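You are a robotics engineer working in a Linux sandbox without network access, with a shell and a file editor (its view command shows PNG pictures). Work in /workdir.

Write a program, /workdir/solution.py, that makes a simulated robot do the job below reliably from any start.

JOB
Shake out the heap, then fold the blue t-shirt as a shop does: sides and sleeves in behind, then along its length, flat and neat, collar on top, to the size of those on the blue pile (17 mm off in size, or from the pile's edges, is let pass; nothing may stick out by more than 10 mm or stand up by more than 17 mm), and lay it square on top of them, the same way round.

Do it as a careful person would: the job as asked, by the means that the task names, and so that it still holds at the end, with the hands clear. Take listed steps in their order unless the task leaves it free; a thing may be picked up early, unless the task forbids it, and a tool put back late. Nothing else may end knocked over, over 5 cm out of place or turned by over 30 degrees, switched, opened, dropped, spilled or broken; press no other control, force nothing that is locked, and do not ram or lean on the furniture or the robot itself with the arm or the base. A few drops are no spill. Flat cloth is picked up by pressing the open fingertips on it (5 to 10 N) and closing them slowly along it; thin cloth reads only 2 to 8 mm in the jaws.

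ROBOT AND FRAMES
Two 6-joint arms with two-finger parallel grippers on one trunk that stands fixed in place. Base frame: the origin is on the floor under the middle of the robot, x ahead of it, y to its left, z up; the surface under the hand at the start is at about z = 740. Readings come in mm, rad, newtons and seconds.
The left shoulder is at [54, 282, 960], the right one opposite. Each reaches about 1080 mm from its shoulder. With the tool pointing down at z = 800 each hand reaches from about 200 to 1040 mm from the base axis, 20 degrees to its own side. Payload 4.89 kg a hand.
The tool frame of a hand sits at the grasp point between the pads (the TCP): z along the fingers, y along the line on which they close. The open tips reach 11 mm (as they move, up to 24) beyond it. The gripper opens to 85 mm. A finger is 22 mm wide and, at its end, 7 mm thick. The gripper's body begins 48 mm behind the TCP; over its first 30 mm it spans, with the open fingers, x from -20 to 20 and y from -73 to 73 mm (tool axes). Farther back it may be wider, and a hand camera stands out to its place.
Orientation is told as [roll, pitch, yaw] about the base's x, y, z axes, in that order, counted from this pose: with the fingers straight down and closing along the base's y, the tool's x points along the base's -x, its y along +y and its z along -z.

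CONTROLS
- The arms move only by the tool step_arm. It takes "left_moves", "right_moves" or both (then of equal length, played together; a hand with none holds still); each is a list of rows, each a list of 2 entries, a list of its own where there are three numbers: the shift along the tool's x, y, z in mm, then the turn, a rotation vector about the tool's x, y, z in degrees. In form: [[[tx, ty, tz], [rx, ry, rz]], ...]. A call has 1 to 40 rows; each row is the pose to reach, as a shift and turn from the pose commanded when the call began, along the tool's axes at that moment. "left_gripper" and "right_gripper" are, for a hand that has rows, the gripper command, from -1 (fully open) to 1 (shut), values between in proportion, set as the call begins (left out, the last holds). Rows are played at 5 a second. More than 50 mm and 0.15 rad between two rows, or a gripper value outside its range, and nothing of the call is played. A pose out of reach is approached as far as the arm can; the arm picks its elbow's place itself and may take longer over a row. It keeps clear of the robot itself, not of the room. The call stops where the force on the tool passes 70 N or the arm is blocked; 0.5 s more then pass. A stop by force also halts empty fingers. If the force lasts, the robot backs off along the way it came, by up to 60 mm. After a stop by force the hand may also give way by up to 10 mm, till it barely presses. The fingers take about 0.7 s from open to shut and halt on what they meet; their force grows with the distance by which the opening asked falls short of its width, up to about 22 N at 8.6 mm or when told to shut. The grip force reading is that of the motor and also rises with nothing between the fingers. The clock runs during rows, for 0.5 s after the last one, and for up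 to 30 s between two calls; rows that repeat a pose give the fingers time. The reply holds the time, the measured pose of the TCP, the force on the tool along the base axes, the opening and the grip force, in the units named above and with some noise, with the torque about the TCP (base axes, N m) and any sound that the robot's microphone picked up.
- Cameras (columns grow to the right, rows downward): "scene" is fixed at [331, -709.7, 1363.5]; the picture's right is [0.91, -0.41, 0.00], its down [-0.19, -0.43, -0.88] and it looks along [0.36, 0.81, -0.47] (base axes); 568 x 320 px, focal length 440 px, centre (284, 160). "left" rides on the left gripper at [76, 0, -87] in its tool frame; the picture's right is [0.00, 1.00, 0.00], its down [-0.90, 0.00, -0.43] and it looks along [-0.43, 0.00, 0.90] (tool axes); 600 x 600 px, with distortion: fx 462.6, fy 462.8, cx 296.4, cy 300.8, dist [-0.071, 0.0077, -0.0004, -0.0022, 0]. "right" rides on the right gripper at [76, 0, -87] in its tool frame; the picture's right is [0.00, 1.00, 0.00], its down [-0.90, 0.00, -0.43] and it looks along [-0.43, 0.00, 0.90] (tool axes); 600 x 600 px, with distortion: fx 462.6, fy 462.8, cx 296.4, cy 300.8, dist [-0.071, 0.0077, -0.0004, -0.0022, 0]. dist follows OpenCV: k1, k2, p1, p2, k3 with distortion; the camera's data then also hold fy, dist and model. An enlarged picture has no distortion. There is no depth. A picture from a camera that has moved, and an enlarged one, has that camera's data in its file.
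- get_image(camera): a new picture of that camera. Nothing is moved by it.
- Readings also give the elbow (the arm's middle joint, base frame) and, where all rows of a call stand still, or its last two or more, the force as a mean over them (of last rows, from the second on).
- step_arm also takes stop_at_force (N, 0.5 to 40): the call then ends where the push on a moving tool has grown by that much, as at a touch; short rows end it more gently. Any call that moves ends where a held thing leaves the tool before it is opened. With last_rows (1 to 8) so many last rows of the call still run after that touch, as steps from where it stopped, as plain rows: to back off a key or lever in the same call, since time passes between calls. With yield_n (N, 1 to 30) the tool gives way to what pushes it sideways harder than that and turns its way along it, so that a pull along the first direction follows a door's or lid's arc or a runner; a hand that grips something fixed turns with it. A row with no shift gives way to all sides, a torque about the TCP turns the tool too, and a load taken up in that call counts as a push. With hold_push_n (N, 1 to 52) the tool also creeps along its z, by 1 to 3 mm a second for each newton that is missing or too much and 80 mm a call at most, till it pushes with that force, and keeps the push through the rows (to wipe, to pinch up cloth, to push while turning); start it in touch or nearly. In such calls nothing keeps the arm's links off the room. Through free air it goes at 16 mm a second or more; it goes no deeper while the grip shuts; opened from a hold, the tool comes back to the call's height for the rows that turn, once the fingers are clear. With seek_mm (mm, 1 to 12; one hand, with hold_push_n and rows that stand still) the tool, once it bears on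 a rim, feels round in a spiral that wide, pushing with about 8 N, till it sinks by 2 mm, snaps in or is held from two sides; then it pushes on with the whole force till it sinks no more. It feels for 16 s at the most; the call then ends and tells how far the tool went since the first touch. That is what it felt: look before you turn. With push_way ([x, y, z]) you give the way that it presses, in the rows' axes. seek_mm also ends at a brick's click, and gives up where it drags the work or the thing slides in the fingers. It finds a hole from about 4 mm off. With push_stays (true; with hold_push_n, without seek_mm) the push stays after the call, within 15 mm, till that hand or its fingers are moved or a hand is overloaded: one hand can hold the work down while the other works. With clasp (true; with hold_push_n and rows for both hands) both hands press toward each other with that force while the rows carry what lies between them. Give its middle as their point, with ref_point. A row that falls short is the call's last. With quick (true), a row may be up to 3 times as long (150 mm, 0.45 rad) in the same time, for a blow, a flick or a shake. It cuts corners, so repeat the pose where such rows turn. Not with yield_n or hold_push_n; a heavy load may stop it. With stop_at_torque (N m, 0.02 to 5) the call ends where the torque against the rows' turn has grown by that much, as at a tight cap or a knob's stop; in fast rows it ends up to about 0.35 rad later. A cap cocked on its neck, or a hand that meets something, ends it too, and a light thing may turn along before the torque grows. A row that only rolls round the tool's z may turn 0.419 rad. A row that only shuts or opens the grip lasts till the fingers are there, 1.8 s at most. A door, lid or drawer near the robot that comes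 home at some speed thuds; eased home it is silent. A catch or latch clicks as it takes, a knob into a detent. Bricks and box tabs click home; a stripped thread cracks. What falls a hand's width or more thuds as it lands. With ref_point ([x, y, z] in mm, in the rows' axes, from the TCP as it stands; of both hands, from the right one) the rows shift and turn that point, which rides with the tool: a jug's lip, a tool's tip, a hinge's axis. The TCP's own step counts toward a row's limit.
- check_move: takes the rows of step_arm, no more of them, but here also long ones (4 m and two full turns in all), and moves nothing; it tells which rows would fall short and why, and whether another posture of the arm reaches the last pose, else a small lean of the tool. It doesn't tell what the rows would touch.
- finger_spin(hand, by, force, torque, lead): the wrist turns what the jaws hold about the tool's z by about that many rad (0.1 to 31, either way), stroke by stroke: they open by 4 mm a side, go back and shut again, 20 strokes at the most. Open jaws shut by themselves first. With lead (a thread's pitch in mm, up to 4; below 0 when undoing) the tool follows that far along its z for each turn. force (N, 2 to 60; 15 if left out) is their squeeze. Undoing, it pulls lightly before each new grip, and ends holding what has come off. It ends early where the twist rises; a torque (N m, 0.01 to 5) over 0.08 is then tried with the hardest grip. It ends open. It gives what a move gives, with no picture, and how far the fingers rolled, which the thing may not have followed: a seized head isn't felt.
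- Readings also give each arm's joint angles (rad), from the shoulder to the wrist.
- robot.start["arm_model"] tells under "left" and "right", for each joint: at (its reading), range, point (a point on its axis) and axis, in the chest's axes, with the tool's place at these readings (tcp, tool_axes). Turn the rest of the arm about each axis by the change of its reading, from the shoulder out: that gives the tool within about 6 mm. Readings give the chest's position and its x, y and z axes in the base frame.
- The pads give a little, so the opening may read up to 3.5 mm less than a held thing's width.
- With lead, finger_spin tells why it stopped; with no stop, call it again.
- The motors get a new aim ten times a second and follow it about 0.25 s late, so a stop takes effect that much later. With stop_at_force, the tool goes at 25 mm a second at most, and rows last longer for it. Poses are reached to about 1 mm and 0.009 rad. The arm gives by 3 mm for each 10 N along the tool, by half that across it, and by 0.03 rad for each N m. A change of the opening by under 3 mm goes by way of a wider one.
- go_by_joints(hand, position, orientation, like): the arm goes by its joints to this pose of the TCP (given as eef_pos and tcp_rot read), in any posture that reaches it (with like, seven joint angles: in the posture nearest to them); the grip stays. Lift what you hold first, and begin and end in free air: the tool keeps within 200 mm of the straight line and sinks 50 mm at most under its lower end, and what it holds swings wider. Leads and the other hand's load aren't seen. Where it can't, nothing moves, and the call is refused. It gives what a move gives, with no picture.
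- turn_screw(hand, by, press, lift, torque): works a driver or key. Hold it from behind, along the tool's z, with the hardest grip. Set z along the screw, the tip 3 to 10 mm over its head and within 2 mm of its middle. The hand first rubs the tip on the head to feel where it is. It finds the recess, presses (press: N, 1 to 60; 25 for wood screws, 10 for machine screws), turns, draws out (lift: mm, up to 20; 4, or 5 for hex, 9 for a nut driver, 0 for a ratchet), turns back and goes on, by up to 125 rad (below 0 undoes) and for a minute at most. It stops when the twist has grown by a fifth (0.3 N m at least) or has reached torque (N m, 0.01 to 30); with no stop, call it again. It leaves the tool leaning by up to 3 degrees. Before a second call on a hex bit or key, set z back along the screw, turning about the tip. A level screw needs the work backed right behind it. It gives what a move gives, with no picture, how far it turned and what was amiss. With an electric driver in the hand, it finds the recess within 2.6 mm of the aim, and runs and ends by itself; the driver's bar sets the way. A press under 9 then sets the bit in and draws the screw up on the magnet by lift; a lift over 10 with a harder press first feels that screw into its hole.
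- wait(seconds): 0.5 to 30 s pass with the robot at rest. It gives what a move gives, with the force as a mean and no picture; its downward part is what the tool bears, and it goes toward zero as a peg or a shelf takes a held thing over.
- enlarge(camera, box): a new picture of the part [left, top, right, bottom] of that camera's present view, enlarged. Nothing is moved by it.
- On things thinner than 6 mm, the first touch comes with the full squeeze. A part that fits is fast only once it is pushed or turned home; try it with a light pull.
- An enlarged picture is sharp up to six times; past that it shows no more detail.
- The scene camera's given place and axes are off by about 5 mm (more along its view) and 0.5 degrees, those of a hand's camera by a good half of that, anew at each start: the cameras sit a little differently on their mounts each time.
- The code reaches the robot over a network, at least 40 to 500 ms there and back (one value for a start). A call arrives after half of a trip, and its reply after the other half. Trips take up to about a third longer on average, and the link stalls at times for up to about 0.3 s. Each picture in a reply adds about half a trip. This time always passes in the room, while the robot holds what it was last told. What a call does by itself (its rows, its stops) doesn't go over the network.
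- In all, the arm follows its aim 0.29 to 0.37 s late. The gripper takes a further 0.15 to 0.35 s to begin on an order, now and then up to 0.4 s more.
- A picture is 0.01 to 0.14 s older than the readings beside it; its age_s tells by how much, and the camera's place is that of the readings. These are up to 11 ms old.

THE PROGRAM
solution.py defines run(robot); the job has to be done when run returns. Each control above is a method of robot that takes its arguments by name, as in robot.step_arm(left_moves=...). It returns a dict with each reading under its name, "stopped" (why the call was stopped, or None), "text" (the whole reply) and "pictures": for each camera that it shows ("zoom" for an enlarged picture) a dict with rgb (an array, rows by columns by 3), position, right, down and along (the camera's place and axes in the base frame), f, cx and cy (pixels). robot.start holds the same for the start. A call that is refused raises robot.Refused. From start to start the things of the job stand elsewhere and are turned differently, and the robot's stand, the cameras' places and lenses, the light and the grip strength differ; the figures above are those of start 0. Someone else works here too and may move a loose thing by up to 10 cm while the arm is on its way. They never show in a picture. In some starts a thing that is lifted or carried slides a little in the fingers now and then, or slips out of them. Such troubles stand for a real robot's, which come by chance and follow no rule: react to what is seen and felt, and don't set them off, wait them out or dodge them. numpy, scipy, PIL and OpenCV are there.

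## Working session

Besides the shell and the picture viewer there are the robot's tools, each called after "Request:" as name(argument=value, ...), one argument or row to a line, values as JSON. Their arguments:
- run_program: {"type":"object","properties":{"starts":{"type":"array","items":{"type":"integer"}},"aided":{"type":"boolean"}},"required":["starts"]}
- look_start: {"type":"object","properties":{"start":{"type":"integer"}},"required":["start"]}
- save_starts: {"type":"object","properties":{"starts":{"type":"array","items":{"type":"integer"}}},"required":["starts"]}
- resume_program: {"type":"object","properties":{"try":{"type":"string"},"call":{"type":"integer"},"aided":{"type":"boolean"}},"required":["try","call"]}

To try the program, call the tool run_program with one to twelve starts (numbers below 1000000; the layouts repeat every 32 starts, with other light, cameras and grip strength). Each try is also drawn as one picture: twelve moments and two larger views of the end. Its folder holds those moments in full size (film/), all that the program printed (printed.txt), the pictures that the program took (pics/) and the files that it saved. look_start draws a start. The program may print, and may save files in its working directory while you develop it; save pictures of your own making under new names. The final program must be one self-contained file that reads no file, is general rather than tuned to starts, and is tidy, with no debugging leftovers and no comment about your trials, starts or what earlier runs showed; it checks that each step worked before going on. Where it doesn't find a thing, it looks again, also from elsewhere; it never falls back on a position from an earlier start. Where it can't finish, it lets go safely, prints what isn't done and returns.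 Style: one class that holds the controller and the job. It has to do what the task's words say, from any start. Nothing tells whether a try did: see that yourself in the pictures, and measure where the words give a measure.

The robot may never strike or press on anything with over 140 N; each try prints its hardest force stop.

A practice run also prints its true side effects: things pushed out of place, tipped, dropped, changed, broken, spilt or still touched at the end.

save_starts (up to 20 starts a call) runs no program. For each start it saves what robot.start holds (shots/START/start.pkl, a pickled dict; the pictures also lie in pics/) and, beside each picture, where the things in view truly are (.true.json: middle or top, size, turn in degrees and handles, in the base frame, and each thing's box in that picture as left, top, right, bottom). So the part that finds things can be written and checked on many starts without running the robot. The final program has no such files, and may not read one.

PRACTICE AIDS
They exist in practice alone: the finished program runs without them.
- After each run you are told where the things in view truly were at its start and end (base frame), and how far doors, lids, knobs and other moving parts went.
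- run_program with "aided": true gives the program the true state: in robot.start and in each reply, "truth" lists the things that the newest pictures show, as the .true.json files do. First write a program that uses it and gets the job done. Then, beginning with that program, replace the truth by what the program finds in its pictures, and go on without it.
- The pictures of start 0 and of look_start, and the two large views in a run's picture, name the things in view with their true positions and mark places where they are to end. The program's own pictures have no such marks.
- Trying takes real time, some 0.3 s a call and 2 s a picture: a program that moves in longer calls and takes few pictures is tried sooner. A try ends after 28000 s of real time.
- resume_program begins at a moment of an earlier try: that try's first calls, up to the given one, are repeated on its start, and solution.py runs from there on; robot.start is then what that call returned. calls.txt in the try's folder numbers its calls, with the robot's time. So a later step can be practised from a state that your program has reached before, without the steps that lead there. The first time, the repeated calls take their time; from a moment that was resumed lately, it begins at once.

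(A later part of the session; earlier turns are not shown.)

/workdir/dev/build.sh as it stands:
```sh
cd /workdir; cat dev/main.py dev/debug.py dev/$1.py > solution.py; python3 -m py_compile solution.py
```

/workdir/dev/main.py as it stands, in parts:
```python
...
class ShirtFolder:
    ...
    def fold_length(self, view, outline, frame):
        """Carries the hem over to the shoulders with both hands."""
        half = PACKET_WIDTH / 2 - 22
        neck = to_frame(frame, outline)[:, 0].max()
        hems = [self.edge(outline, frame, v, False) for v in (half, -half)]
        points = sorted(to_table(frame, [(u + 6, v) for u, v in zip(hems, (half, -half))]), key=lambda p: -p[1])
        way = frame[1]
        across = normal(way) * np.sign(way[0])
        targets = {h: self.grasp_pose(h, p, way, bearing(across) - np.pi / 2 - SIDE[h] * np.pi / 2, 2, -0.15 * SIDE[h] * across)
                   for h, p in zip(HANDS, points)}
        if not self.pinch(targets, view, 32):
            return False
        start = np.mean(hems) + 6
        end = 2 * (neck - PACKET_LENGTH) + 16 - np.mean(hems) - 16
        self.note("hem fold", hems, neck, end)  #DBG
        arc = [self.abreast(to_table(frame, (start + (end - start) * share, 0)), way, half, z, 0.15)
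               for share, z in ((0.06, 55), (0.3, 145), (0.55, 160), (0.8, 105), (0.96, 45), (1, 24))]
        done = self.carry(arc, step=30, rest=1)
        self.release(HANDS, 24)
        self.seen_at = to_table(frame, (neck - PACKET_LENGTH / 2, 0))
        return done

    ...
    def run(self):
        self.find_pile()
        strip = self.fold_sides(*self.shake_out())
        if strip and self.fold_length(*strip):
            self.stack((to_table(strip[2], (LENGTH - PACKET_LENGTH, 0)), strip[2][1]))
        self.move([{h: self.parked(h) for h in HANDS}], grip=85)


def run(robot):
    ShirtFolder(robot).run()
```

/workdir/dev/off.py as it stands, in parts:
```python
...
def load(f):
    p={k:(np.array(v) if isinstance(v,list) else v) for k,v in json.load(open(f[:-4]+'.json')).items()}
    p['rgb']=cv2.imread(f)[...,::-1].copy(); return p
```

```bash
    def get_image(s,camera):
        F,P=s.F[camera],s.P[camera]
        pic=dict(position=P+F@[76,0,-87],right=F@[0,1,0],down=F@[-.902,0,-.431],along=F@[-.431,0,.902],f=462.6,cx=296.4,cy=300.8)
        v,u=np.indices((600,600)); d=((u-pic['cx'])/pic['f'])[...,None]*pic['right']+((v-pic['cy'])/pic['f'])[...,None]*pic['down']+pic['along']
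        def hit(z):
            g=pic['position']+d*((z-pic['position'][2])/d[...,2])[...,None]; return (g[...,1]+1100).astype('f4'),(g[...,0]-100).astype('f4')
        low,high=s.world(s.rel)
        a=cv2.remap(low,*hit(744),cv2.INTER_LINEAR); b=cv2.remap(high,*hit(778),cv2.INTER_LINEAR)
        pic['rgb']=np.where(cv2.erode(b,np.ones((3,3)))>0,b,a)
        return dict(s.st,pictures={camera:pic})
E
cat > dev/trymock.py <<'E'
import sys,os; sys.path.insert(0,'/workdir/dev')
from mock import *
os.makedirs('/tmp/m',exist_ok=True); os.chdir('/tmp/m')
out=sys.stdout
exec(open('/workdir/solution.py').read().replace('sys.stdout = open("log.txt", "w", buffering=1)',''))
S=ShirtFolder.__new__(ShirtFolder)
def tv(f,h=4): return S.top_view(load('/workdir/runs/'+f),h)
def obj(view,near):
    o=min(outlines(S.is_blue(view),6000),key=lambda o:np.linalg.norm(o.mean(0)-near)); return view*region(o)[...,None].astype('u1')
import glob
def picsof(r): return [f[len('/workdir/runs/'):] for f in sorted(glob.glob(f'/workdir/runs/{r}/pics/*.png')) if 'scene' not in f]
base=np.zeros((*MAP_SHAPE,3),'u1'); base[:]=(110,115,100); base[152:865,0:1660]=(150,105,72)
base[185:570,400:762]=(230,225,200); base[615:760,835:1000]=(220,190,70); base[635:760,1070:1350]=(170,50,50)
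pile=obj(tv('011_start9/pics/114_right.png',38),(404,347))*0
p=load('/workdir/runs/006_start14/pics/002_left.png'); v=obj(S.top_view(p,38),(474,84)); pile=np.roll(v,(-60,260),(0,1))
P6=picsof('006_start9'); print(P6)
seq=[obj(tv(P6[-5]),(711,397)),obj(tv(P6[-2]),(450,-50)),obj(tv(picsof('007_start9')[-1]),(500,-50)),obj(tv(picsof('009_start9')[-2]),(500,-50))]
def poly(pts):
    im=np.zeros_like(base); im[region(to_table((vec(690,-50),vec(-1,0)),pts))]=(60,100,160); return im
seq.append(poly(mirrored(BODY+SLEEVE+YOKE)))
half=np.array(BODY+SLEEVE+YOKE,float)
seq.append(poly(np.vstack([[(0,0),(0,90),(410,90),(425,56)],half[::-1]*(1,-1)])))
seq.append(poly(mirrored([(0,90),(410,90),(425,56),(413,0)])))
seq.append(poly(mirrored([(204,90),(410,90),(425,56),(413,0)])))
seq.append(base*0)
def world(n):
    s=seq[min(n,len(seq)-1)]; return np.where(s.any(-1,keepdims=True),s,base),pile
run(Mock(world))
E
bash dev/build.sh m1; time python3 dev/trymock.py 2>&1 | cut -c1-220
```

```text
['006_start9/pics/000_left.png', '006_start9/pics/000_right.png', '006_start9/pics/002_left.png', '006_start9/pics/003_right.png', '006_start9/pics/006_left.png', '006_start9/pics/021_left.png', '006_start9/pics/037_righ
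    survey pile [414.96 350.15] -12.85 shirt [710.72 394.16] {'collar near': ([676.0, -84.0], 180), 'collar far': ([300.0, 36.0], 0), 'open': ([292.0, -44.0], 0)}
    view 1 c 5 origin [418.0, 99.0]
    fit 0 0
    changed left 0.0 0.0
    changed right 0.0 0.0
[15s r4 c11] pinched l:[648, 485, 4] L0.00 F[0, 0, 6] w3 g0.0 r:[689, 299, 6] L0.22 F[0, 0, 6] w3 g0.1
    SHORT c 13 touch 
[22s r4 c13] taut l:[352, 171, 520] L0.00 F[0, 0, 0] w3 g0.0 r:[352, -259, 520] L0.00 F[0, 0, 0] w3 g0.1
    SHORT c 16 touch 
[26s r4 c16] taut l:[352, 188, 520] L0.00 F[0, 0, 0] w3 g0.0 r:[352, -276, 520] L0.00 F[0, 0, 0] w3 g0.1
[34s r4 c19] laid l:[647, 175, 10] L0.00 F[0, 0, 0] w3 g0.0 r:[647, -263, 10] L0.00 F[0, 0, 0] w3 g0.1
[36s r4 c21] step tips l:[647, 175, 110] L0.00 F[0, 0, 0] w36.0 g0.0 r:[647, -263, 110] L0.00 F[0, 0, 0] w36.0 g0.1
    view 2 c 23 origin [138.0, -362.0]
    fit 0.35 0.99
    changed left 0.0 0.0
    changed right 0.0 0.0
[48s r6 c29] pinched l:[536, 157, 4] L0.00 F[0, 0, 6] w3 g0.0 r:[594, -127, 4] L0.00 F[0, 0, 6] w3 g0.1
[59s r6 c32] laid l:[670, 59, 10] L0.00 F[0, 0, 0] w3 g0.0 r:[670, -227, 10] L0.00 F[0, 0, 0] w3 g0.1
[61s r6 c34] step hem l:[670, 59, 110] L0.00 F[0, 0, 0] w36.0 g0.0 r:[670, -227, 110] L0.00 F[0, 0, 0] w36.0 g0.1
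    view 3 c 36 origin [208.0, -352.0]
    fit 0.98 1.0
    sleeves 0.76 0.71 hem [ 2. -2. -2. -1. -1. -1. -1.  0.  1.  5.  6.]
    changed left 0.0 0.0
    changed right 0.0 0.0
[72s r8 c42] pinched l:[347, 97, 4] L0.00 F[0, 0, 6] w3 g0.0 r:[348, -223, 4] L0.00 F[0, 0, 6] w3 g0.1
[83s r8 c45] laid l:[302, 74, 10] L0.00 F[0, 0, 0] w3 g0.0 r:[302, -242, 10] L0.00 F[0, 0, 0] w3 g0.1
[86s r8 c47] step shoulders l:[302, 74, 110] L0.00 F[0, 0, 0] w36.0 g0.0 r:[302, -242, 110] L0.00 F[0, 0, 0] w36.0 g0.1
    view 4 c 49 origin [178.0, -350.0]
    fit 0.97 0.96
    sleeves 0.61 0.76 hem [-6. -5. -2.  2. 11.  7.  5.  2.  1.  1.  1.]
    changed left 0.0 0.0
    changed right 0.0 0.0
[97s r9 c55] pinched l:[324, 104, 4] L0.00 F[0, 0, 6] w3 g0.0 r:[316, -216, 4] L0.00 F[0, 0, 6] w3 g0.1
[107s r9 c58] laid l:[309, 74, 10] L0.00 F[0, 0, 0] w3 g0.0 r:[309, -242, 10] L0.00 F[0, 0, 0] w3 g0.1
[110s r9 c60] step shoulders l:[309, 74, 110] L0.00 F[0, 0, 0] w36.0 g0.0 r:[309, -242, 110] L0.00 F[0, 0, 0] w36.0 g0.1
    view 5 c 62 origin [178.0, -350.0]
    fit 1.0 1.0
    sleeves 1.0 1.0 hem [-0. -0. -0. -0. -0. -0. -0. -0. -0. -0. -0.]
    changed right 0.0 0.0
[121s r10 c67] pinched l:[430, 500, 400] L0.00 F[0, 0, 0] w36.0 g0.0 r:[386, -272, 4] L0.00 F[0, 0, 6] w3 g0.1
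    view 6 c 72 origin [178.0, -276.0]
    first side [89.45 89.74]
    changed left 0.0 0.0
[137s r11 c77] pinched l:[386, 171, 4] L0.00 F[0, 0, 6] w3 g0.0 r:[430, -500, 400] L0.00 F[0, 0, 0] w36.0 g0.1
    view 7 c 82 origin [178.0, -350.0]
    sides [89.19 88.92] [-90. -90.] widths [179.2  178.91]
    changed left 0.0 0.0
    changed right 0.0 0.0
[154s r12 c88] pinched l:[683, 19, 8] L0.15 F[0, 0, 6] w3 g0.0 r:[683, -118, 8] L0.15 F[0, 0, 6] w3 g0.1
    hem fold [0.93 0.98] 423.97 404.99
    pile [414.99 350.22] -12.88
    view 8 c 95 origin [76.0, -350.0]
    packet 217.0 176.0
    changed left 0.0 0.01
[176s r13 c100] pinched l:[470, -50, 14] L0.00 F[0, 0, 6] w3 g0.0 r:[430, -500, 400] L0.00 F[0, 0, 0] w50.0 g0.1
[186s r13 c102] on pile l:[325, 371, 62] L0.00 F[0, 0, 0] w3 g0.0 r:[430, -500, 400] L0.00 F[0, 0, 0] w50.0 g0.1
    view 9 c 106 origin [115.0, 50.0]
[195s r13 c107] end l:[430, 500, 400] L0.00 F[0, 0, 0] w85.0 g0.0 r:[430, -500, 400] L0.00 F[0, 0, 0] w85.0 g0.1
real	0m15.957s
user	0m13.887s
sys	0m1.937s
```

```bash
cd /workdir; sed -i 's/end = 2 \* (neck - PACKET_LENGTH) + 16 - np.mean(hems) - 16/end = 2 * (neck - PACKET_LENGTH) - np.mean(hems) - 21/' dev/main.py
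cat > dev/m1.py <<'E'
def main(job):
    job.shoulder_v = (145, 165, 185)[int(job.state["left_eef_pos"][1]) % 3]
    print("shoulder_v", job.shoulder_v)
    log = job.log
    def limited(tag):
        log(tag)
        if tag.startswith("step") and job.state["time_s"] > 230: raise RuntimeError("time")
    job.log = limited
    job.run()
E
bash dev/build.sh m1; python3 - <<'E'
import pickle
print([(s,(145,165,185)[int(pickle.load(open(f'/workdir/shots/{s}/start.pkl','rb'))['left_eef_pos'][1])%3]) for s in range(16)])
E
```

```text
[(0, 145), (1, 165), (2, 165), (3, 145), (4, 185), (5, 145), (6, 165), (7, 185), (8, 165), (9, 165), (10, 145), (11, 185), (12, 165), (13, 165), (14, 165), (15, 165)]
```

Request:
run_program(
  starts=[0,2,3,5,7,8,9,13,14,15],
  aided=true,
)

```text
start 0: the program ran to its end; ended at 259 s after 110 calls; force stops 0; side effects: none; picture: runs/013_start0/film.png
truly, at the start (base frame, mm): blue t-shirt middle [725.0, -27.0, 768.0], its own corners (two of the hem, then the upper outer ends) [[663.0, -6.0, 742.0], [687.0, -94.0, 742.0], [716.0, -123.0, 741.0], [686.0, 58.0, 741.0]], the middle of its top edge [824.0, -53.0, 742.0], 20% lying open; three-legged press stand middle [588.0, 325.0, 787.0], turned -90.0 degrees; brass press cap middle [574.0, 175.0, 757.0], turned 90.0 degrees; steel piston middle [659.0, 180.0, 755.0], turned 90.0 degrees; leaflet middle [833.0, 325.0, 873.0], turned -90.0 degrees; press crank middle [484.0, 176.0, 765.0], turned -90.0 degrees; threaded spindle middle [394.0, 200.0, 796.0], turned 90.0 degrees; brass thumb nut middle [474.0, 385.0, 747.0], turned 90.0 degrees; wide-holed die middle [394.0, 279.0, 763.0], turned 90.0 degrees; rice dough roll middle [509.0, 480.0, 771.0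], turned 90.0 degrees; fine-holed die middle [394.0, 361.0, 763.0], turned 90.0 degrees; wooden die board middle [394.0, 325.0, 758.0], turned -90.0 degrees; small steel saucer middle [509.0, 480.0, 745.0], turned 90.0 degrees; star die middle [394.0, 443.0, 763.0], turned 90.0 degrees; red tea towel middle [809.0, -341.0, 760.0], its own corners [[735.0, -352.0, 741.0], [830.0, -455.0, 741.0], [864.0, -275.0, 767.0], [818.0, -196.0, 741.0]], 19% lying open; tiffin fork middle [456.0, 618.0, 811.0], turned -90.0 degrees
truly, at the end (base frame, mm): blue t-shirt middle [561.0, -473.0, 748.0], its own corners (two of the hem, then the upper outer ends) [[644.0, -198.0, 749.0], [483.0, -380.0, 741.0], [538.0, -671.0, 747.0], [408.0, -408.0, 741.0]], the middle of its top edge [516.0, -637.0, 757.0], 51% lying open; yellow napkin middle [803.0, -626.0, 760.0], its own corners [[786.0, -558.0, 741.0], [846.0, -655.0, 741.0], [844.0, -715.0, 741.0], [718.0, -603.0, 741.0]], 23% lying open; red tea towel middle [809.0, -341.0, 760.0], its own corners [[735.0, -352.0, 741.0], [830.0, -455.0, 741.0], [864.0, -275.0, 767.0], [818.0, -196.0, 741.0]], 19% lying open; folded blue t-shirt middle [429.0, -90.0, 771.0], turned -71.0 degrees; white sock middle [558.0, -931.0, 748.0], its own corners (two of the hem, then the upper outer ends) [[471.0, -1028.0, 751.0], [607.0, -965.0, 749.0], [617.0, -806.0, 749.0], [565.0, -806.0, 751.0]], the middle of its top edge [543.0, -942.0, 748.0], 100% lying open; folded blue t-shirt middle [430.0, -81.0, 750.0], turned -78.0 degrees; green face cloth middle [786.0, -881.0, 758.0], its own corners [[752.0, -783.0, 741.0], [797.0, -861.0, 741.0], [872.0, -925.0, 741.0], [759.0, -940.0, 741.0]], 24% lying open; cream laundry tray middle [479.0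, -922.0, 757.0], turned -90.0 degrees; white sock middle [433.0, -931.0, 748.0], its own corners (two of the hem, then the upper outer ends) [[346.0, -1029.0, 751.0], [482.0, -965.0, 749.0], [492.0, -806.0, 750.0], [440.0, -807.0, 751.0]], the middle of its top edge [418.0, -942.0, 748.0], 100% lying open; brass press cap middle [574.0, 175.0, 757.0], turned 90.0 degrees; steel piston middle [659.0, 180.0, 755.0], turned 90.0 degrees; press crank middle [484.0, 176.0, 765.0], turned -90.0 degrees

start 2: the program ran to its end; ended at 261 s after 111 calls; force stops 0; side effects: none; picture: runs/013_start2/film.png
truly, at the start (base frame, mm): blue t-shirt middle [785.0, -20.0, 768.0], its own corners (two of the hem, then the upper outer ends) [[724.0, 5.0, 742.0], [743.0, -85.0, 742.0], [771.0, -115.0, 741.0], [749.0, 67.0, 741.0]], the middle of its top edge [882.0, -50.0, 742.0], 20% lying open; three-legged press stand middle [638.0, 325.0, 787.0], turned -90.0 degrees; threaded spindle middle [444.0, 200.0, 796.0], turned 90.0 degrees; brass press cap middle [624.0, 175.0, 757.0], turned 90.0 degrees; press crank middle [534.0, 176.0, 765.0], turned -90.0 degrees; wide-holed die middle [444.0, 279.0, 763.0], turned 90.0 degrees; steel piston middle [709.0, 180.0, 755.0], turned 90.0 degrees; brass thumb nut middle [524.0, 385.0, 747.0], turned 90.0 degrees; fine-holed die middle [444.0, 361.0, 763.0], turned 90.0 degrees; red tea towel middle [859.0, -341.0, 760.0], its own corners [[785.0, -351.0, 741.0], [880.0, -455.0, 741.0], [914.0, -275.0, 767.0], [868.0, -196.0, 741.0]], 19% lying open; wooden die board middle [444.0, 325.0, 758.0], turned -90.0 degrees; folded blue t-shirt middle [462.0, -110.0, 771.0], turned -100.0 degrees; leaflet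 middle [883.0, 325.0, 873.0], turned -90.0 degrees; rice dough roll middle [559.0, 480.0, 771.0], turned 90.0 degrees; folded blue t-shirt middle [472.0, -113.0, 750.0], turned -103.0 degrees; star die middle [444.0, 443.0, 763.0], turned 90.0 degrees
truly, at the end (base frame, mm): blue t-shirt middle [552.0, -466.0, 758.0], its own corners (two of the hem, then the upper outer ends) [[522.0, -417.0, 748.0], [605.0, -302.0, 742.0], [515.0, -275.0, 741.0], [542.0, -719.0, 749.0]], the middle of its top edge [522.0, -484.0, 741.0], 39% lying open; cream laundry tray middle [529.0, -922.0, 757.0], turned -90.0 degrees; white sock middle [482.0, -931.0, 748.0], its own corners (two of the hem, then the upper outer ends) [[394.0, -1027.0, 752.0], [531.0, -966.0, 749.0], [542.0, -807.0, 749.0], [490.0, -807.0, 751.0]], the middle of its top edge [468.0, -943.0, 748.0], 100% lying open; white sock middle [608.0, -931.0, 748.0], its own corners (two of the hem, then the upper outer ends) [[523.0, -1030.0, 755.0], [657.0, -965.0, 749.0], [666.0, -806.0, 749.0], [615.0, -807.0, 751.0]], the middle of its top edge [593.0, -943.0, 748.0], 100% lying open; yellow napkin middle [853.0, -626.0, 760.0], its own corners [[836.0, -558.0, 741.0], [896.0, -655.0, 741.0], [894.0, -715.0, 741.0], [768.0, -603.0, 741.0]], 23% lying open; tiffin fork middle [506.0, 618.0, 811.0], turned -90.0 degrees; green face cloth middle [836.0, -881.0, 758.0], its own corners [[802.0, -783.0, 741.0], [847.0, -861.0, 741.0], [922.0, -925.0, 741.0], [809.0, -940.0, 741.0]], 24% lying open; wooden cutlery block middle [474.0, 620.0, 758.0], turned -90.0 degrees

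start 3: the program ran to its end; ended at 251 s after 100 calls; force stops 0; side effects: none; picture: runs/013_start3/film.png
truly, at the start (base frame, mm): blue t-shirt middle [713.0, 9.0, 768.0], its own corners (two of the hem, then the upper outer ends) [[653.0, 36.0, 742.0], [668.0, -55.0, 742.0], [694.0, -86.0, 741.0], [682.0, 97.0, 741.0]], the middle of its top edge [808.0, -27.0, 742.0], 20% lying open; red tea towel middle [809.0, -292.0, 760.0], its own corners [[735.0, -302.0, 741.0], [830.0, -405.0, 741.0], [864.0, -225.0, 767.0], [818.0, -146.0, 741.0]], 19% lying open; leaflet middle [833.0, 375.0, 873.0], turned -90.0 degrees; three-legged press stand middle [588.0, 375.0, 787.0], turned -90.0 degrees; steel piston middle [659.0, 230.0, 755.0], turned 90.0 degrees; brass press cap middle [574.0, 225.0, 757.0], turned 90.0 degrees; folded blue t-shirt middle [413.0, -64.0, 771.0], turned -92.0 degrees; small steel saucer middle [509.0, 530.0, 745.0], turned 90.0 degrees; folded blue t-shirt middle [423.0, -63.0, 750.0], turned -95.0 degrees; yellow napkin middle [802.0, -577.0, 760.0], its own corners [[786.0, -508.0, 741.0], [845.0, -605.0, 741.0], [843.0, -666.0, 741.0], [718.0, -553.0, 741.0]], 23% lying open
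truly, at the end (base frame, mm): blue t-shirt middle [305.0, -426.0, 765.0], its own corners (two of the hem, then the upper outer ends) [[343.0, -292.0, 742.0], [322.0, -579.0, 743.0], [325.0, -634.0, 752.0], [296.0, -223.0, 753.0]], the middle of its top edge [265.0, -403.0, 759.0], 25% lying open

start 5: the program ran to its end; ended at 236 s after 93 calls; force stops 1, the hardest at 70 N; side effects: wash tray was pushed out of place; picture: runs/013_start5/film.png
truly, at the start (base frame, mm): blue t-shirt middle [705.0, 296.0, 768.0], its own corners (two of the hem, then the upper outer ends) [[640.0, 302.0, 742.0], [685.0, 222.0, 742.0], [720.0, 201.0, 741.0], [646.0, 369.0, 741.0]], the middle of its top edge [807.0, 295.0, 742.0], 20% lying open; threaded spindle middle [394.0, 550.0, 796.0], turned 90.0 degrees; three-legged press stand middle [588.0, 675.0, 787.0], turned -90.0 degrees; press crank middle [484.0, 526.0, 765.0], turned -90.0 degrees; brass press cap middle [574.0, 525.0, 757.0], turned 90.0 degrees; wide-holed die middle [394.0, 629.0, 763.0], turned 90.0 degrees; steel piston middle [659.0, 530.0, 755.0], turned 90.0 degrees; red tea towel middle [809.0, 8.0, 760.0], its own corners [[735.0, -2.0, 741.0], [830.0, -105.0, 741.0], [864.0, 75.0, 767.0], [818.0, 154.0, 741.0]], 19% lying open; folded blue t-shirt middle [424.0, 197.0, 771.0], turned -73.0 degrees; wooden die board middle [394.0, 675.0, 758.0], turned -90.0 degrees; fine-holed die middle [394.0, 711.0, 763.0], turned 90.0 degrees; folded blue t-shirt middle [433.0, 208.0, 750.0], turned -75.0 degrees; brass thumb nut middle [474.0, 735.0, 747.0], turned 90.0 degrees; leaflet middle [833.0, 675.0, 873.0], turned -90.0 degrees; rice dough roll middle [509.0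, 830.0, 771.0], turned 90.0 degrees; star die middle [394.0, 793.0, 763.0], turned 90.0 degrees
truly, at the end (base frame, mm): blue t-shirt middle [479.0, -603.0, 769.0], its own corners (two of the hem, then the upper outer ends) [[428.0, -435.0, 750.0], [419.0, -527.0, 749.0], [558.0, -546.0, 753.0], [492.0, -554.0, 750.0]], the middle of its top edge [511.0, -668.0, 779.0], 27% lying open; white sock middle [539.0, -540.0, 747.0], its own corners (two of the hem, then the upper outer ends) [[476.0, -655.0, 749.0], [594.0, -565.0, 748.0], [574.0, -407.0, 750.0], [524.0, -416.0, 751.0]], the middle of its top edge [526.0, -554.0, 747.0], 100% lying open; three-cup oil dish middle [507.0, -892.0, 754.0], turned -90.0 degrees; slim brass stem middle [684.0, -842.0, 790.0], turned 90.0 degrees; cream laundry tray middle [453.0, -525.0, 757.0], turned -88.0 degrees; white sock middle [410.0, -532.0, 747.0], its own corners (two of the hem, then the upper outer ends) [[328.0, -632.0, 749.0], [463.0, -565.0, 745.0], [461.0, -406.0, 750.0], [411.0, -409.0, 752.0]], the middle of its top edge [398.0, -545.0, 746.0], 100% lying open; five-cup oil dish middle [653.0, -982.0, 754.0], turned -90.0 degrees; green face cloth middle [786.0, -531.0, 758.0], its own corners [[751.0, -434.0, 741.0], [796.0, -511.0, 741.0], [871.0, -575.0, 741.0], [759.0, -590.0, 741.0]], 24% lying open; brass bell collar middle [494.0, -1047.0, 750.0], turned -90.0 degrees

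start 7: the program ran to its end; ended at 241 s after 107 calls; force stops 0; side effects: none; picture: runs/013_start7/film.png
truly, at the start (base frame, mm): blue t-shirt middle [678.0, 44.0, 768.0], its own corners (two of the hem, then the upper outer ends) [[615.0, 62.0, 742.0], [644.0, -25.0, 742.0], [674.0, -52.0, 741.0], [634.0, 126.0, 741.0]], the middle of its top edge [778.0, 24.0, 742.0], 20% lying open; steel piston middle [609.0, 280.0, 755.0], turned 90.0 degrees; leaflet middle [783.0, 425.0, 873.0], turned -90.0 degrees; red tea towel middle [759.0, -242.0, 760.0], its own corners [[685.0, -252.0, 741.0], [780.0, -355.0, 741.0], [814.0, -175.0, 767.0], [768.0, -96.0, 741.0]], 19% lying open; brass press cap middle [524.0, 275.0, 757.0], turned 90.0 degrees; three-legged press stand middle [538.0, 425.0, 787.0], turned -90.0 degrees; press crank middle [434.0, 276.0, 765.0], turned -90.0 degrees; threaded spindle middle [344.0, 300.0, 796.0], turned 90.0 degrees; yellow napkin middle [752.0, -527.0, 760.0], its own corners [[736.0, -458.0, 741.0], [795.0, -555.0, 741.0], [793.0, -616.0, 741.0], [668.0, -503.0, 741.0]], 23% lying open; wide-holed die middle [344.0, 379.0, 763.0], turned 90.0 degrees; brass thumb nut middle [424.0, 485.0, 747.0], turned 90.0 degrees
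truly, at the end (base frame, mm): blue t-shirt middle [414.0, -30.0, 762.0], its own corners (two of the hem, then the upper outer ends) [[627.0, 124.0, 748.0], [615.0, -165.0, 748.0], [303.0, -228.0, 758.0], [336.0, 129.0, 741.0]], the middle of its top edge [237.0, -27.0, 742.0], 80% lying open; threaded spindle middle [344.0, 300.0, 796.0], turned 90.0 degrees; press crank middle [434.0, 276.0, 765.0], turned -90.0 degrees; wide-holed die middle [344.0, 379.0, 763.0], turned 90.0 degrees; brass press cap middle [524.0, 275.0, 757.0], turned 90.0 degrees; wooden die board middle [344.0, 425.0, 758.0], turned -90.0 degrees

start 8: the program ran to its end; ended at 233 s after 102 calls; force stops 0; side effects: none; picture: runs/013_start8/film.png
truly, at the start (base frame, mm): blue t-shirt middle [740.0, 27.0, 768.0], its own corners (two of the hem, then the upper outer ends) [[677.0, 45.0, 742.0], [706.0, -42.0, 742.0], [736.0, -69.0, 741.0], [696.0, 109.0, 741.0]], the middle of its top edge [840.0, 7.0, 742.0], 20% lying open; threaded spindle middle [444.0, 250.0, 796.0], turned 90.0 degrees; press crank middle [534.0, 226.0, 765.0], turned -90.0 degrees; brass press cap middle [624.0, 225.0, 757.0], turned 90.0 degrees; three-legged press stand middle [638.0, 375.0, 787.0], turned -90.0 degrees; wide-holed die middle [444.0, 329.0, 763.0], turned 90.0 degrees; steel piston middle [709.0, 230.0, 755.0], turned 90.0 degrees; wooden die board middle [444.0, 375.0, 758.0], turned -90.0 degrees; fine-holed die middle [444.0, 411.0, 763.0], turned 90.0 degrees; brass thumb nut middle [524.0, 435.0, 747.0], turned 90.0 degrees; folded blue t-shirt middle [467.0, -58.0, 771.0], turned -97.0 degrees; star die middle [444.0, 493.0, 763.0], turned 90.0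 degrees; rice dough roll middle [559.0, 530.0, 771.0], turned 90.0 degrees; folded blue t-shirt middle [477.0, -62.0, 750.0], turned -100.0 degrees; leaflet middle [883.0, 375.0, 873.0], turned -90.0 degrees; small steel saucer middle [559.0, 530.0, 745.0], turned 90.0 degrees
truly, at the end (base frame, mm): blue t-shirt middle [587.0, -438.0, 747.0], its own corners (two of the hem, then the upper outer ends) [[699.0, -171.0, 748.0], [537.0, -398.0, 742.0], [697.0, -683.0, 752.0], [403.0, -320.0, 741.0]], the middle of its top edge [475.0, -569.0, 742.0], 67% lying open; yellow napkin middle [852.0, -577.0, 760.0], its own corners [[836.0, -508.0, 741.0], [895.0, -605.0, 741.0], [893.0, -666.0, 741.0], [768.0, -553.0, 741.0]], 23% lying open; red tea towel middle [859.0, -292.0, 760.0], its own corners [[785.0, -302.0, 741.0], [880.0, -405.0, 741.0], [914.0, -225.0, 767.0], [868.0, -146.0, 741.0]], 19% lying open; white sock middle [607.0, -881.0, 748.0], its own corners (two of the hem, then the upper outer ends) [[520.0, -978.0, 751.0], [657.0, -915.0, 749.0], [666.0, -757.0, 749.0], [615.0, -757.0, 751.0]], the middle of its top edge [593.0, -892.0, 748.0], 100% lying open; green face cloth middle [836.0, -831.0, 758.0], its own corners [[801.0, -734.0, 741.0], [846.0, -811.0, 741.0], [921.0, -875.0, 741.0], [809.0, -890.0, 741.0]], 24% lying open; folded blue t-shirt middle [474.0, -63.0, 771.0], turned -99.0 degrees; folded blue t-shirt middle [482.0, -64.0, 750.0], turned -101.0 degrees; cream laundry tray middle [529.0, -872.0, 757.0], turned -90.0 degrees; brass press cap middle [624.0, 225.0, 757.0], turned 90.0 degrees; steel piston middle [709.0, 230.0, 755.0], turned 90.0 degrees; press crank middle [534.0, 226.0, 765.0], turned -90.0 degrees

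start 9: the program ran to its end; ended at 216 s after 98 calls; force stops 0; side effects: school sock was pushed out of place; school sock was pushed out of place; picture: runs/013_start9/film.png
truly, at the start (base frame, mm): blue t-shirt middle [711.0, 397.0, 768.0], its own corners (two of the hem, then the upper outer ends) [[652.0, 425.0, 742.0], [665.0, 334.0, 742.0], [690.0, 302.0, 741.0], [682.0, 485.0, 741.0]], the middle of its top edge [806.0, 360.0, 742.0], 20% lying open; threaded spindle middle [394.0, 650.0, 796.0], turned 90.0 degrees; press crank middle [484.0, 626.0, 765.0], turned -90.0 degrees; brass press cap middle [574.0, 625.0, 757.0], turned 90.0 degrees; steel piston middle [659.0, 630.0, 755.0], turned 90.0 degrees; three-legged press stand middle [588.0, 775.0, 787.0], turned -90.0 degrees; wide-holed die middle [394.0, 729.0, 763.0], turned 90.0 degrees; folded blue t-shirt middle [419.0, 328.0, 771.0], turned -80.0 degrees; folded blue t-shirt middle [430.0, 340.0, 750.0], turned -83.0 degrees; wooden die board middle [394.0, 775.0, 758.0], turned -90.0 degrees; red tea towel middle [809.0, 108.0, 760.0], its own corners [[735.0, 98.0, 741.0], [830.0, -5.0, 741.0], [864.0, 175.0, 767.0], [818.0, 254.0, 741.0]], 19% lying open; leaflet middle [833.0, 775.0, 873.0], turned -90.0 degrees; yellow napkin middle [802.0, -177.0, 760.0], its own corners [[786.0, -108.0, 741.0], [845.0, -205.0, 741.0], [843.0, -266.0, 741.0], [718.0, -153.0, 741.0]], 23% lying open
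truly, at the end (base frame, mm): blue t-shirt middle [433.0, -75.0, 744.0], its own corners (two of the hem, then the upper outer ends) [[658.0, 91.0, 750.0], [651.0, -220.0, 750.0], [330.0, -306.0, 745.0], [350.0, 139.0, 741.0]], the middle of its top edge [241.0, -82.0, 730.0], 96% lying open; threaded spindle middle [394.0, 650.0, 796.0], turned 90.0 degrees; cream laundry tray middle [478.0, -446.0, 757.0], turned -91.0 degrees; press crank middle [484.0, 626.0, 765.0], turned -90.0 degrees; folded blue t-shirt middle [419.0, 328.0, 771.0], turned -80.0 degrees; folded blue t-shirt middle [430.0, 340.0, 750.0], turned -83.0 degrees; white sock middle [481.0, -319.0, 757.0], its own corners (two of the hem, then the upper outer ends) [[505.0, -248.0, 749.0], [515.0, -366.0, 754.0], [479.0, -315.0, 747.0], [431.0, -314.0, 753.0]], the middle of its top edge [466.0, -327.0, 770.0], 56% lying open

start 13: the program ran to its end; ended at 237 s after 115 calls; force stops 0; side effects: none; picture: runs/013_start13/film.png
truly, at the start (base frame, mm): blue t-shirt middle [687.0, -16.0, 768.0], its own corners (two of the hem, then the upper outer ends) [[623.0, -2.0, 742.0], [656.0, -87.0, 742.0], [688.0, -113.0, 741.0], [638.0, 64.0, 741.0]], the middle of its top edge [788.0, -31.0, 742.0], 21% lying open; red tea towel middle [759.0, -291.0, 760.0], its own corners [[685.0, -302.0, 741.0], [780.0, -405.0, 741.0], [814.0, -225.0, 767.0], [768.0, -146.0, 741.0]], 19% lying open; three-legged press stand middle [538.0, 375.0, 787.0], turned -90.0 degrees; brass press cap middle [524.0, 225.0, 757.0], turned 90.0 degrees; steel piston middle [609.0, 230.0, 755.0], turned 90.0 degrees; press crank middle [434.0, 226.0, 765.0], turned -90.0 degrees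; threaded spindle middle [344.0, 250.0, 796.0], turned 90.0 degrees; leaflet middle [783.0, 375.0, 873.0], turned -90.0 degrees; yellow napkin middle [753.0, -576.0, 760.0], its own corners [[736.0, -508.0, 741.0], [796.0, -605.0, 741.0], [794.0, -665.0, 741.0], [668.0, -553.0, 741.0]], 23% lying open; wide-holed die middle [344.0, 329.0, 763.0], turned 90.0 degrees; brass thumb nut middle [424.0, 435.0, 747.0], turned 90.0 degrees; wooden die board middle [344.0, 375.0, 758.0], turned -90.0 degrees; fine-holed die middle [344.0, 411.0, 763.0], turned 90.0 degrees; rice dough roll middle [459.0, 530.0, 771.0], turned 90.0 degrees; small steel saucer middle [459.0, 530.0, 745.0], turned 90.0 degrees; star die middle [344.0, 493.0, 763.0], turned 90.0 degrees
truly, at the end (base frame, mm): blue t-shirt middle [319.0, -617.0, 763.0], its own corners (two of the hem, then the upper outer ends) [[315.0, -445.0, 744.0], [288.0, -446.0, 741.0], [293.0, -721.0, 770.0], [377.0, -705.0, 741.0]], the middle of its top edge [343.0, -702.0, 749.0], 28% lying open; white sock middle [383.0, -881.0, 748.0], its own corners (two of the hem, then the upper outer ends) [[296.0, -979.0, 751.0], [432.0, -915.0, 749.0], [442.0, -756.0, 750.0], [390.0, -757.0, 751.0]], the middle of its top edge [368.0, -892.0, 748.0], 100% lying open; cream laundry tray middle [429.0, -872.0, 757.0], turned -90.0 degrees; white sock middle [508.0, -881.0, 748.0], its own corners (two of the hem, then the upper outer ends) [[421.0, -978.0, 751.0], [557.0, -915.0, 749.0], [567.0, -756.0, 749.0], [515.0, -756.0, 751.0]], the middle of its top edge [493.0, -892.0, 748.0], 100% lying open; folded blue t-shirt middle [378.0, -34.0, 771.0], turned -91.0 degrees

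start 14: the program ran to its end; ended at 234 s after 98 calls; force stops 3, the hardest at 71 N; side effects: none; picture: runs/013_start14/film.png
truly, at the start (base frame, mm): blue t-shirt middle [755.0, 112.0, 768.0], its own corners (two of the hem, then the upper outer ends) [[693.0, 132.0, 742.0], [718.0, 44.0, 742.0], [748.0, 16.0, 741.0], [714.0, 196.0, 741.0]], the middle of its top edge [854.0, 89.0, 742.0], 21% lying open; three-legged press stand middle [638.0, 475.0, 787.0], turned -90.0 degrees; brass press cap middle [624.0, 325.0, 757.0], turned 90.0 degrees; steel piston middle [709.0, 330.0, 755.0], turned 90.0 degrees; press crank middle [534.0, 326.0, 765.0], turned -90.0 degrees; leaflet middle [883.0, 475.0, 873.0], turned -90.0 degrees; brass thumb nut middle [524.0, 535.0, 747.0], turned 90.0 degrees; small steel saucer middle [559.0, 630.0, 745.0], turned 90.0 degrees; folded blue t-shirt middle [474.0, 84.0, 771.0], turned -104.0 degrees; folded blue t-shirt middle [484.0, 84.0, 750.0], turned -107.0 degrees
truly, at the end (base frame, mm): blue t-shirt middle [534.0, -422.0, 755.0], its own corners (two of the hem, then the upper outer ends) [[552.0, -249.0, 743.0], [475.0, -408.0, 741.0], [509.0, -599.0, 741.0], [627.0, -230.0, 742.0]], the middle of its top edge [464.0, -407.0, 753.0], 33% lying open; white sock middle [515.0, -773.0, 748.0], its own corners (two of the hem, then the upper outer ends) [[433.0, -874.0, 751.0], [566.0, -805.0, 749.0], [570.0, -646.0, 749.0], [519.0, -648.0, 751.0]], the middle of its top edge [501.0, -785.0, 748.0], 100% lying open; cream laundry tray middle [561.0, -764.0, 757.0], turned -88.0 degrees; white sock middle [637.0, -770.0, 748.0], its own corners (two of the hem, then the upper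 outer ends) [[559.0, -874.0, 751.0], [689.0, -800.0, 749.0], [683.0, -641.0, 751.0], [635.0, -645.0, 751.0]], the middle of its top edge [623.0, -782.0, 748.0], 100% lying open; red tea towel middle [859.0, -192.0, 760.0], its own corners [[785.0, -202.0, 741.0], [880.0, -305.0, 741.0], [914.0, -125.0, 767.0], [868.0, -46.0, 741.0]], 19% lying open; yellow napkin middle [852.0, -477.0, 760.0], its own corners [[836.0, -408.0, 741.0], [895.0, -505.0, 741.0], [893.0, -566.0, 741.0], [768.0, -453.0, 741.0]], 23% lying open; folded blue t-shirt middle [486.0, 74.0, 771.0], turned -107.0 degrees; green face cloth middle [836.0, -731.0, 758.0], its own corners [[801.0, -634.0, 741.0], [846.0, -711.0, 741.0], [921.0, -775.0, 741.0], [809.0, -790.0, 741.0]], 24% lying open; folded blue t-shirt middle [487.0, 82.0, 750.0], turned -108.0 degrees

start 15: the program ran to its end; ended at 242 s after 114 calls; force stops 0; side effects: none; picture: runs/013_start15/film.png
truly, at the start (base frame, mm): blue t-shirt middle [733.0, 114.0, 768.0], its own corners (two of the hem, then the upper outer ends) [[669.0, 129.0, 742.0], [701.0, 43.0, 742.0], [732.0, 17.0, 741.0], [686.0, 194.0, 741.0]], the middle of its top edge [833.0, 97.0, 742.0], 20% lying open; three-legged press stand middle [588.0, 475.0, 787.0], turned -90.0 degrees; folded blue t-shirt middle [436.0, -43.0, 771.0], turned -89.0 degrees; threaded spindle middle [394.0, 350.0, 796.0], turned 90.0 degrees; brass press cap middle [574.0, 325.0, 757.0], turned 90.0 degrees; folded blue t-shirt middle [446.0, -39.0, 750.0], turned -92.0 degrees; press crank middle [484.0, 326.0, 765.0], turned -90.0 degrees; wide-holed die middle [394.0, 429.0, 763.0], turned 90.0 degrees; steel piston middle [659.0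, 330.0, 755.0], turned 90.0 degrees; brass thumb nut middle [474.0, 535.0, 747.0], turned 90.0 degrees; fine-holed die middle [394.0, 511.0, 763.0], turned 90.0 degrees; red tea towel middle [809.0, -192.0, 760.0], its own corners [[735.0, -202.0, 741.0], [830.0, -305.0, 741.0], [864.0, -125.0, 767.0], [818.0, -46.0, 741.0]], 19% lying open; wooden die board middle [394.0, 475.0, 758.0], turned -90.0 degrees; leaflet middle [833.0, 475.0, 873.0], turned -90.0 degrees; rice dough roll middle [509.0, 630.0, 771.0], turned 90.0 degrees; star die middle [394.0, 593.0, 763.0], turned 90.0 degrees
truly, at the end (base frame, mm): blue t-shirt middle [510.0, -122.0, 772.0], its own corners (two of the hem, then the upper outer ends) [[470.0, -179.0, 785.0], [438.0, -138.0, 753.0], [484.0, -156.0, 778.0], [586.0, 57.0, 741.0]], the middle of its top edge [419.0, -45.0, 787.0], 32% lying open; folded blue t-shirt middle [446.0, -13.0, 750.0], turned -94.0 degrees; folded blue t-shirt middle [438.0, 4.0, 771.0], turned -91.0 degrees; red tea towel middle [809.0, -192.0, 760.0], its own corners [[735.0, -202.0, 741.0], [830.0, -305.0, 741.0], [864.0, -125.0, 767.0], [818.0, -46.0, 741.0]], 19% lying open; yellow napkin middle [802.0, -477.0, 760.0], its own corners [[786.0, -408.0, 741.0], [845.0, -505.0, 741.0], [843.0, -566.0, 741.0], [718.0, -453.0, 741.0]], 23% lying open; fine-holed die middle [394.0, 511.0, 763.0], turned 90.0 degrees
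```

```bash
cd /workdir; ls; ls runs | tail -30; ls runs/013_start0; wc -l dev/main.py dev/debug.py dev/m1.py
```

```text
__pycache__
dev
pics
runs
shots
solution.py
start0
view
002_start1
003_start0
004_start0
005_start14
005_start15
005_start6
006_start0
006_start14
006_start15
006_start3
006_start5
006_start6
006_start7
006_start9
007_start9
008_start9
009_start9
010_start9
011_start9
012_start9
013_start0
013_start13
013_start14
013_start15
013_start2
013_start3
013_start5
013_start7
013_start8
013_start9
calls.txt
film
film.png
log.txt
pics
printed.txt
solution.py
survey00.png
top01.png
top02.png
top03.png
top04.png
top05.png
top06.png
top07.png
  813 dev/main.py
   71 dev/debug.py
    9 dev/m1.py
  893 total
```

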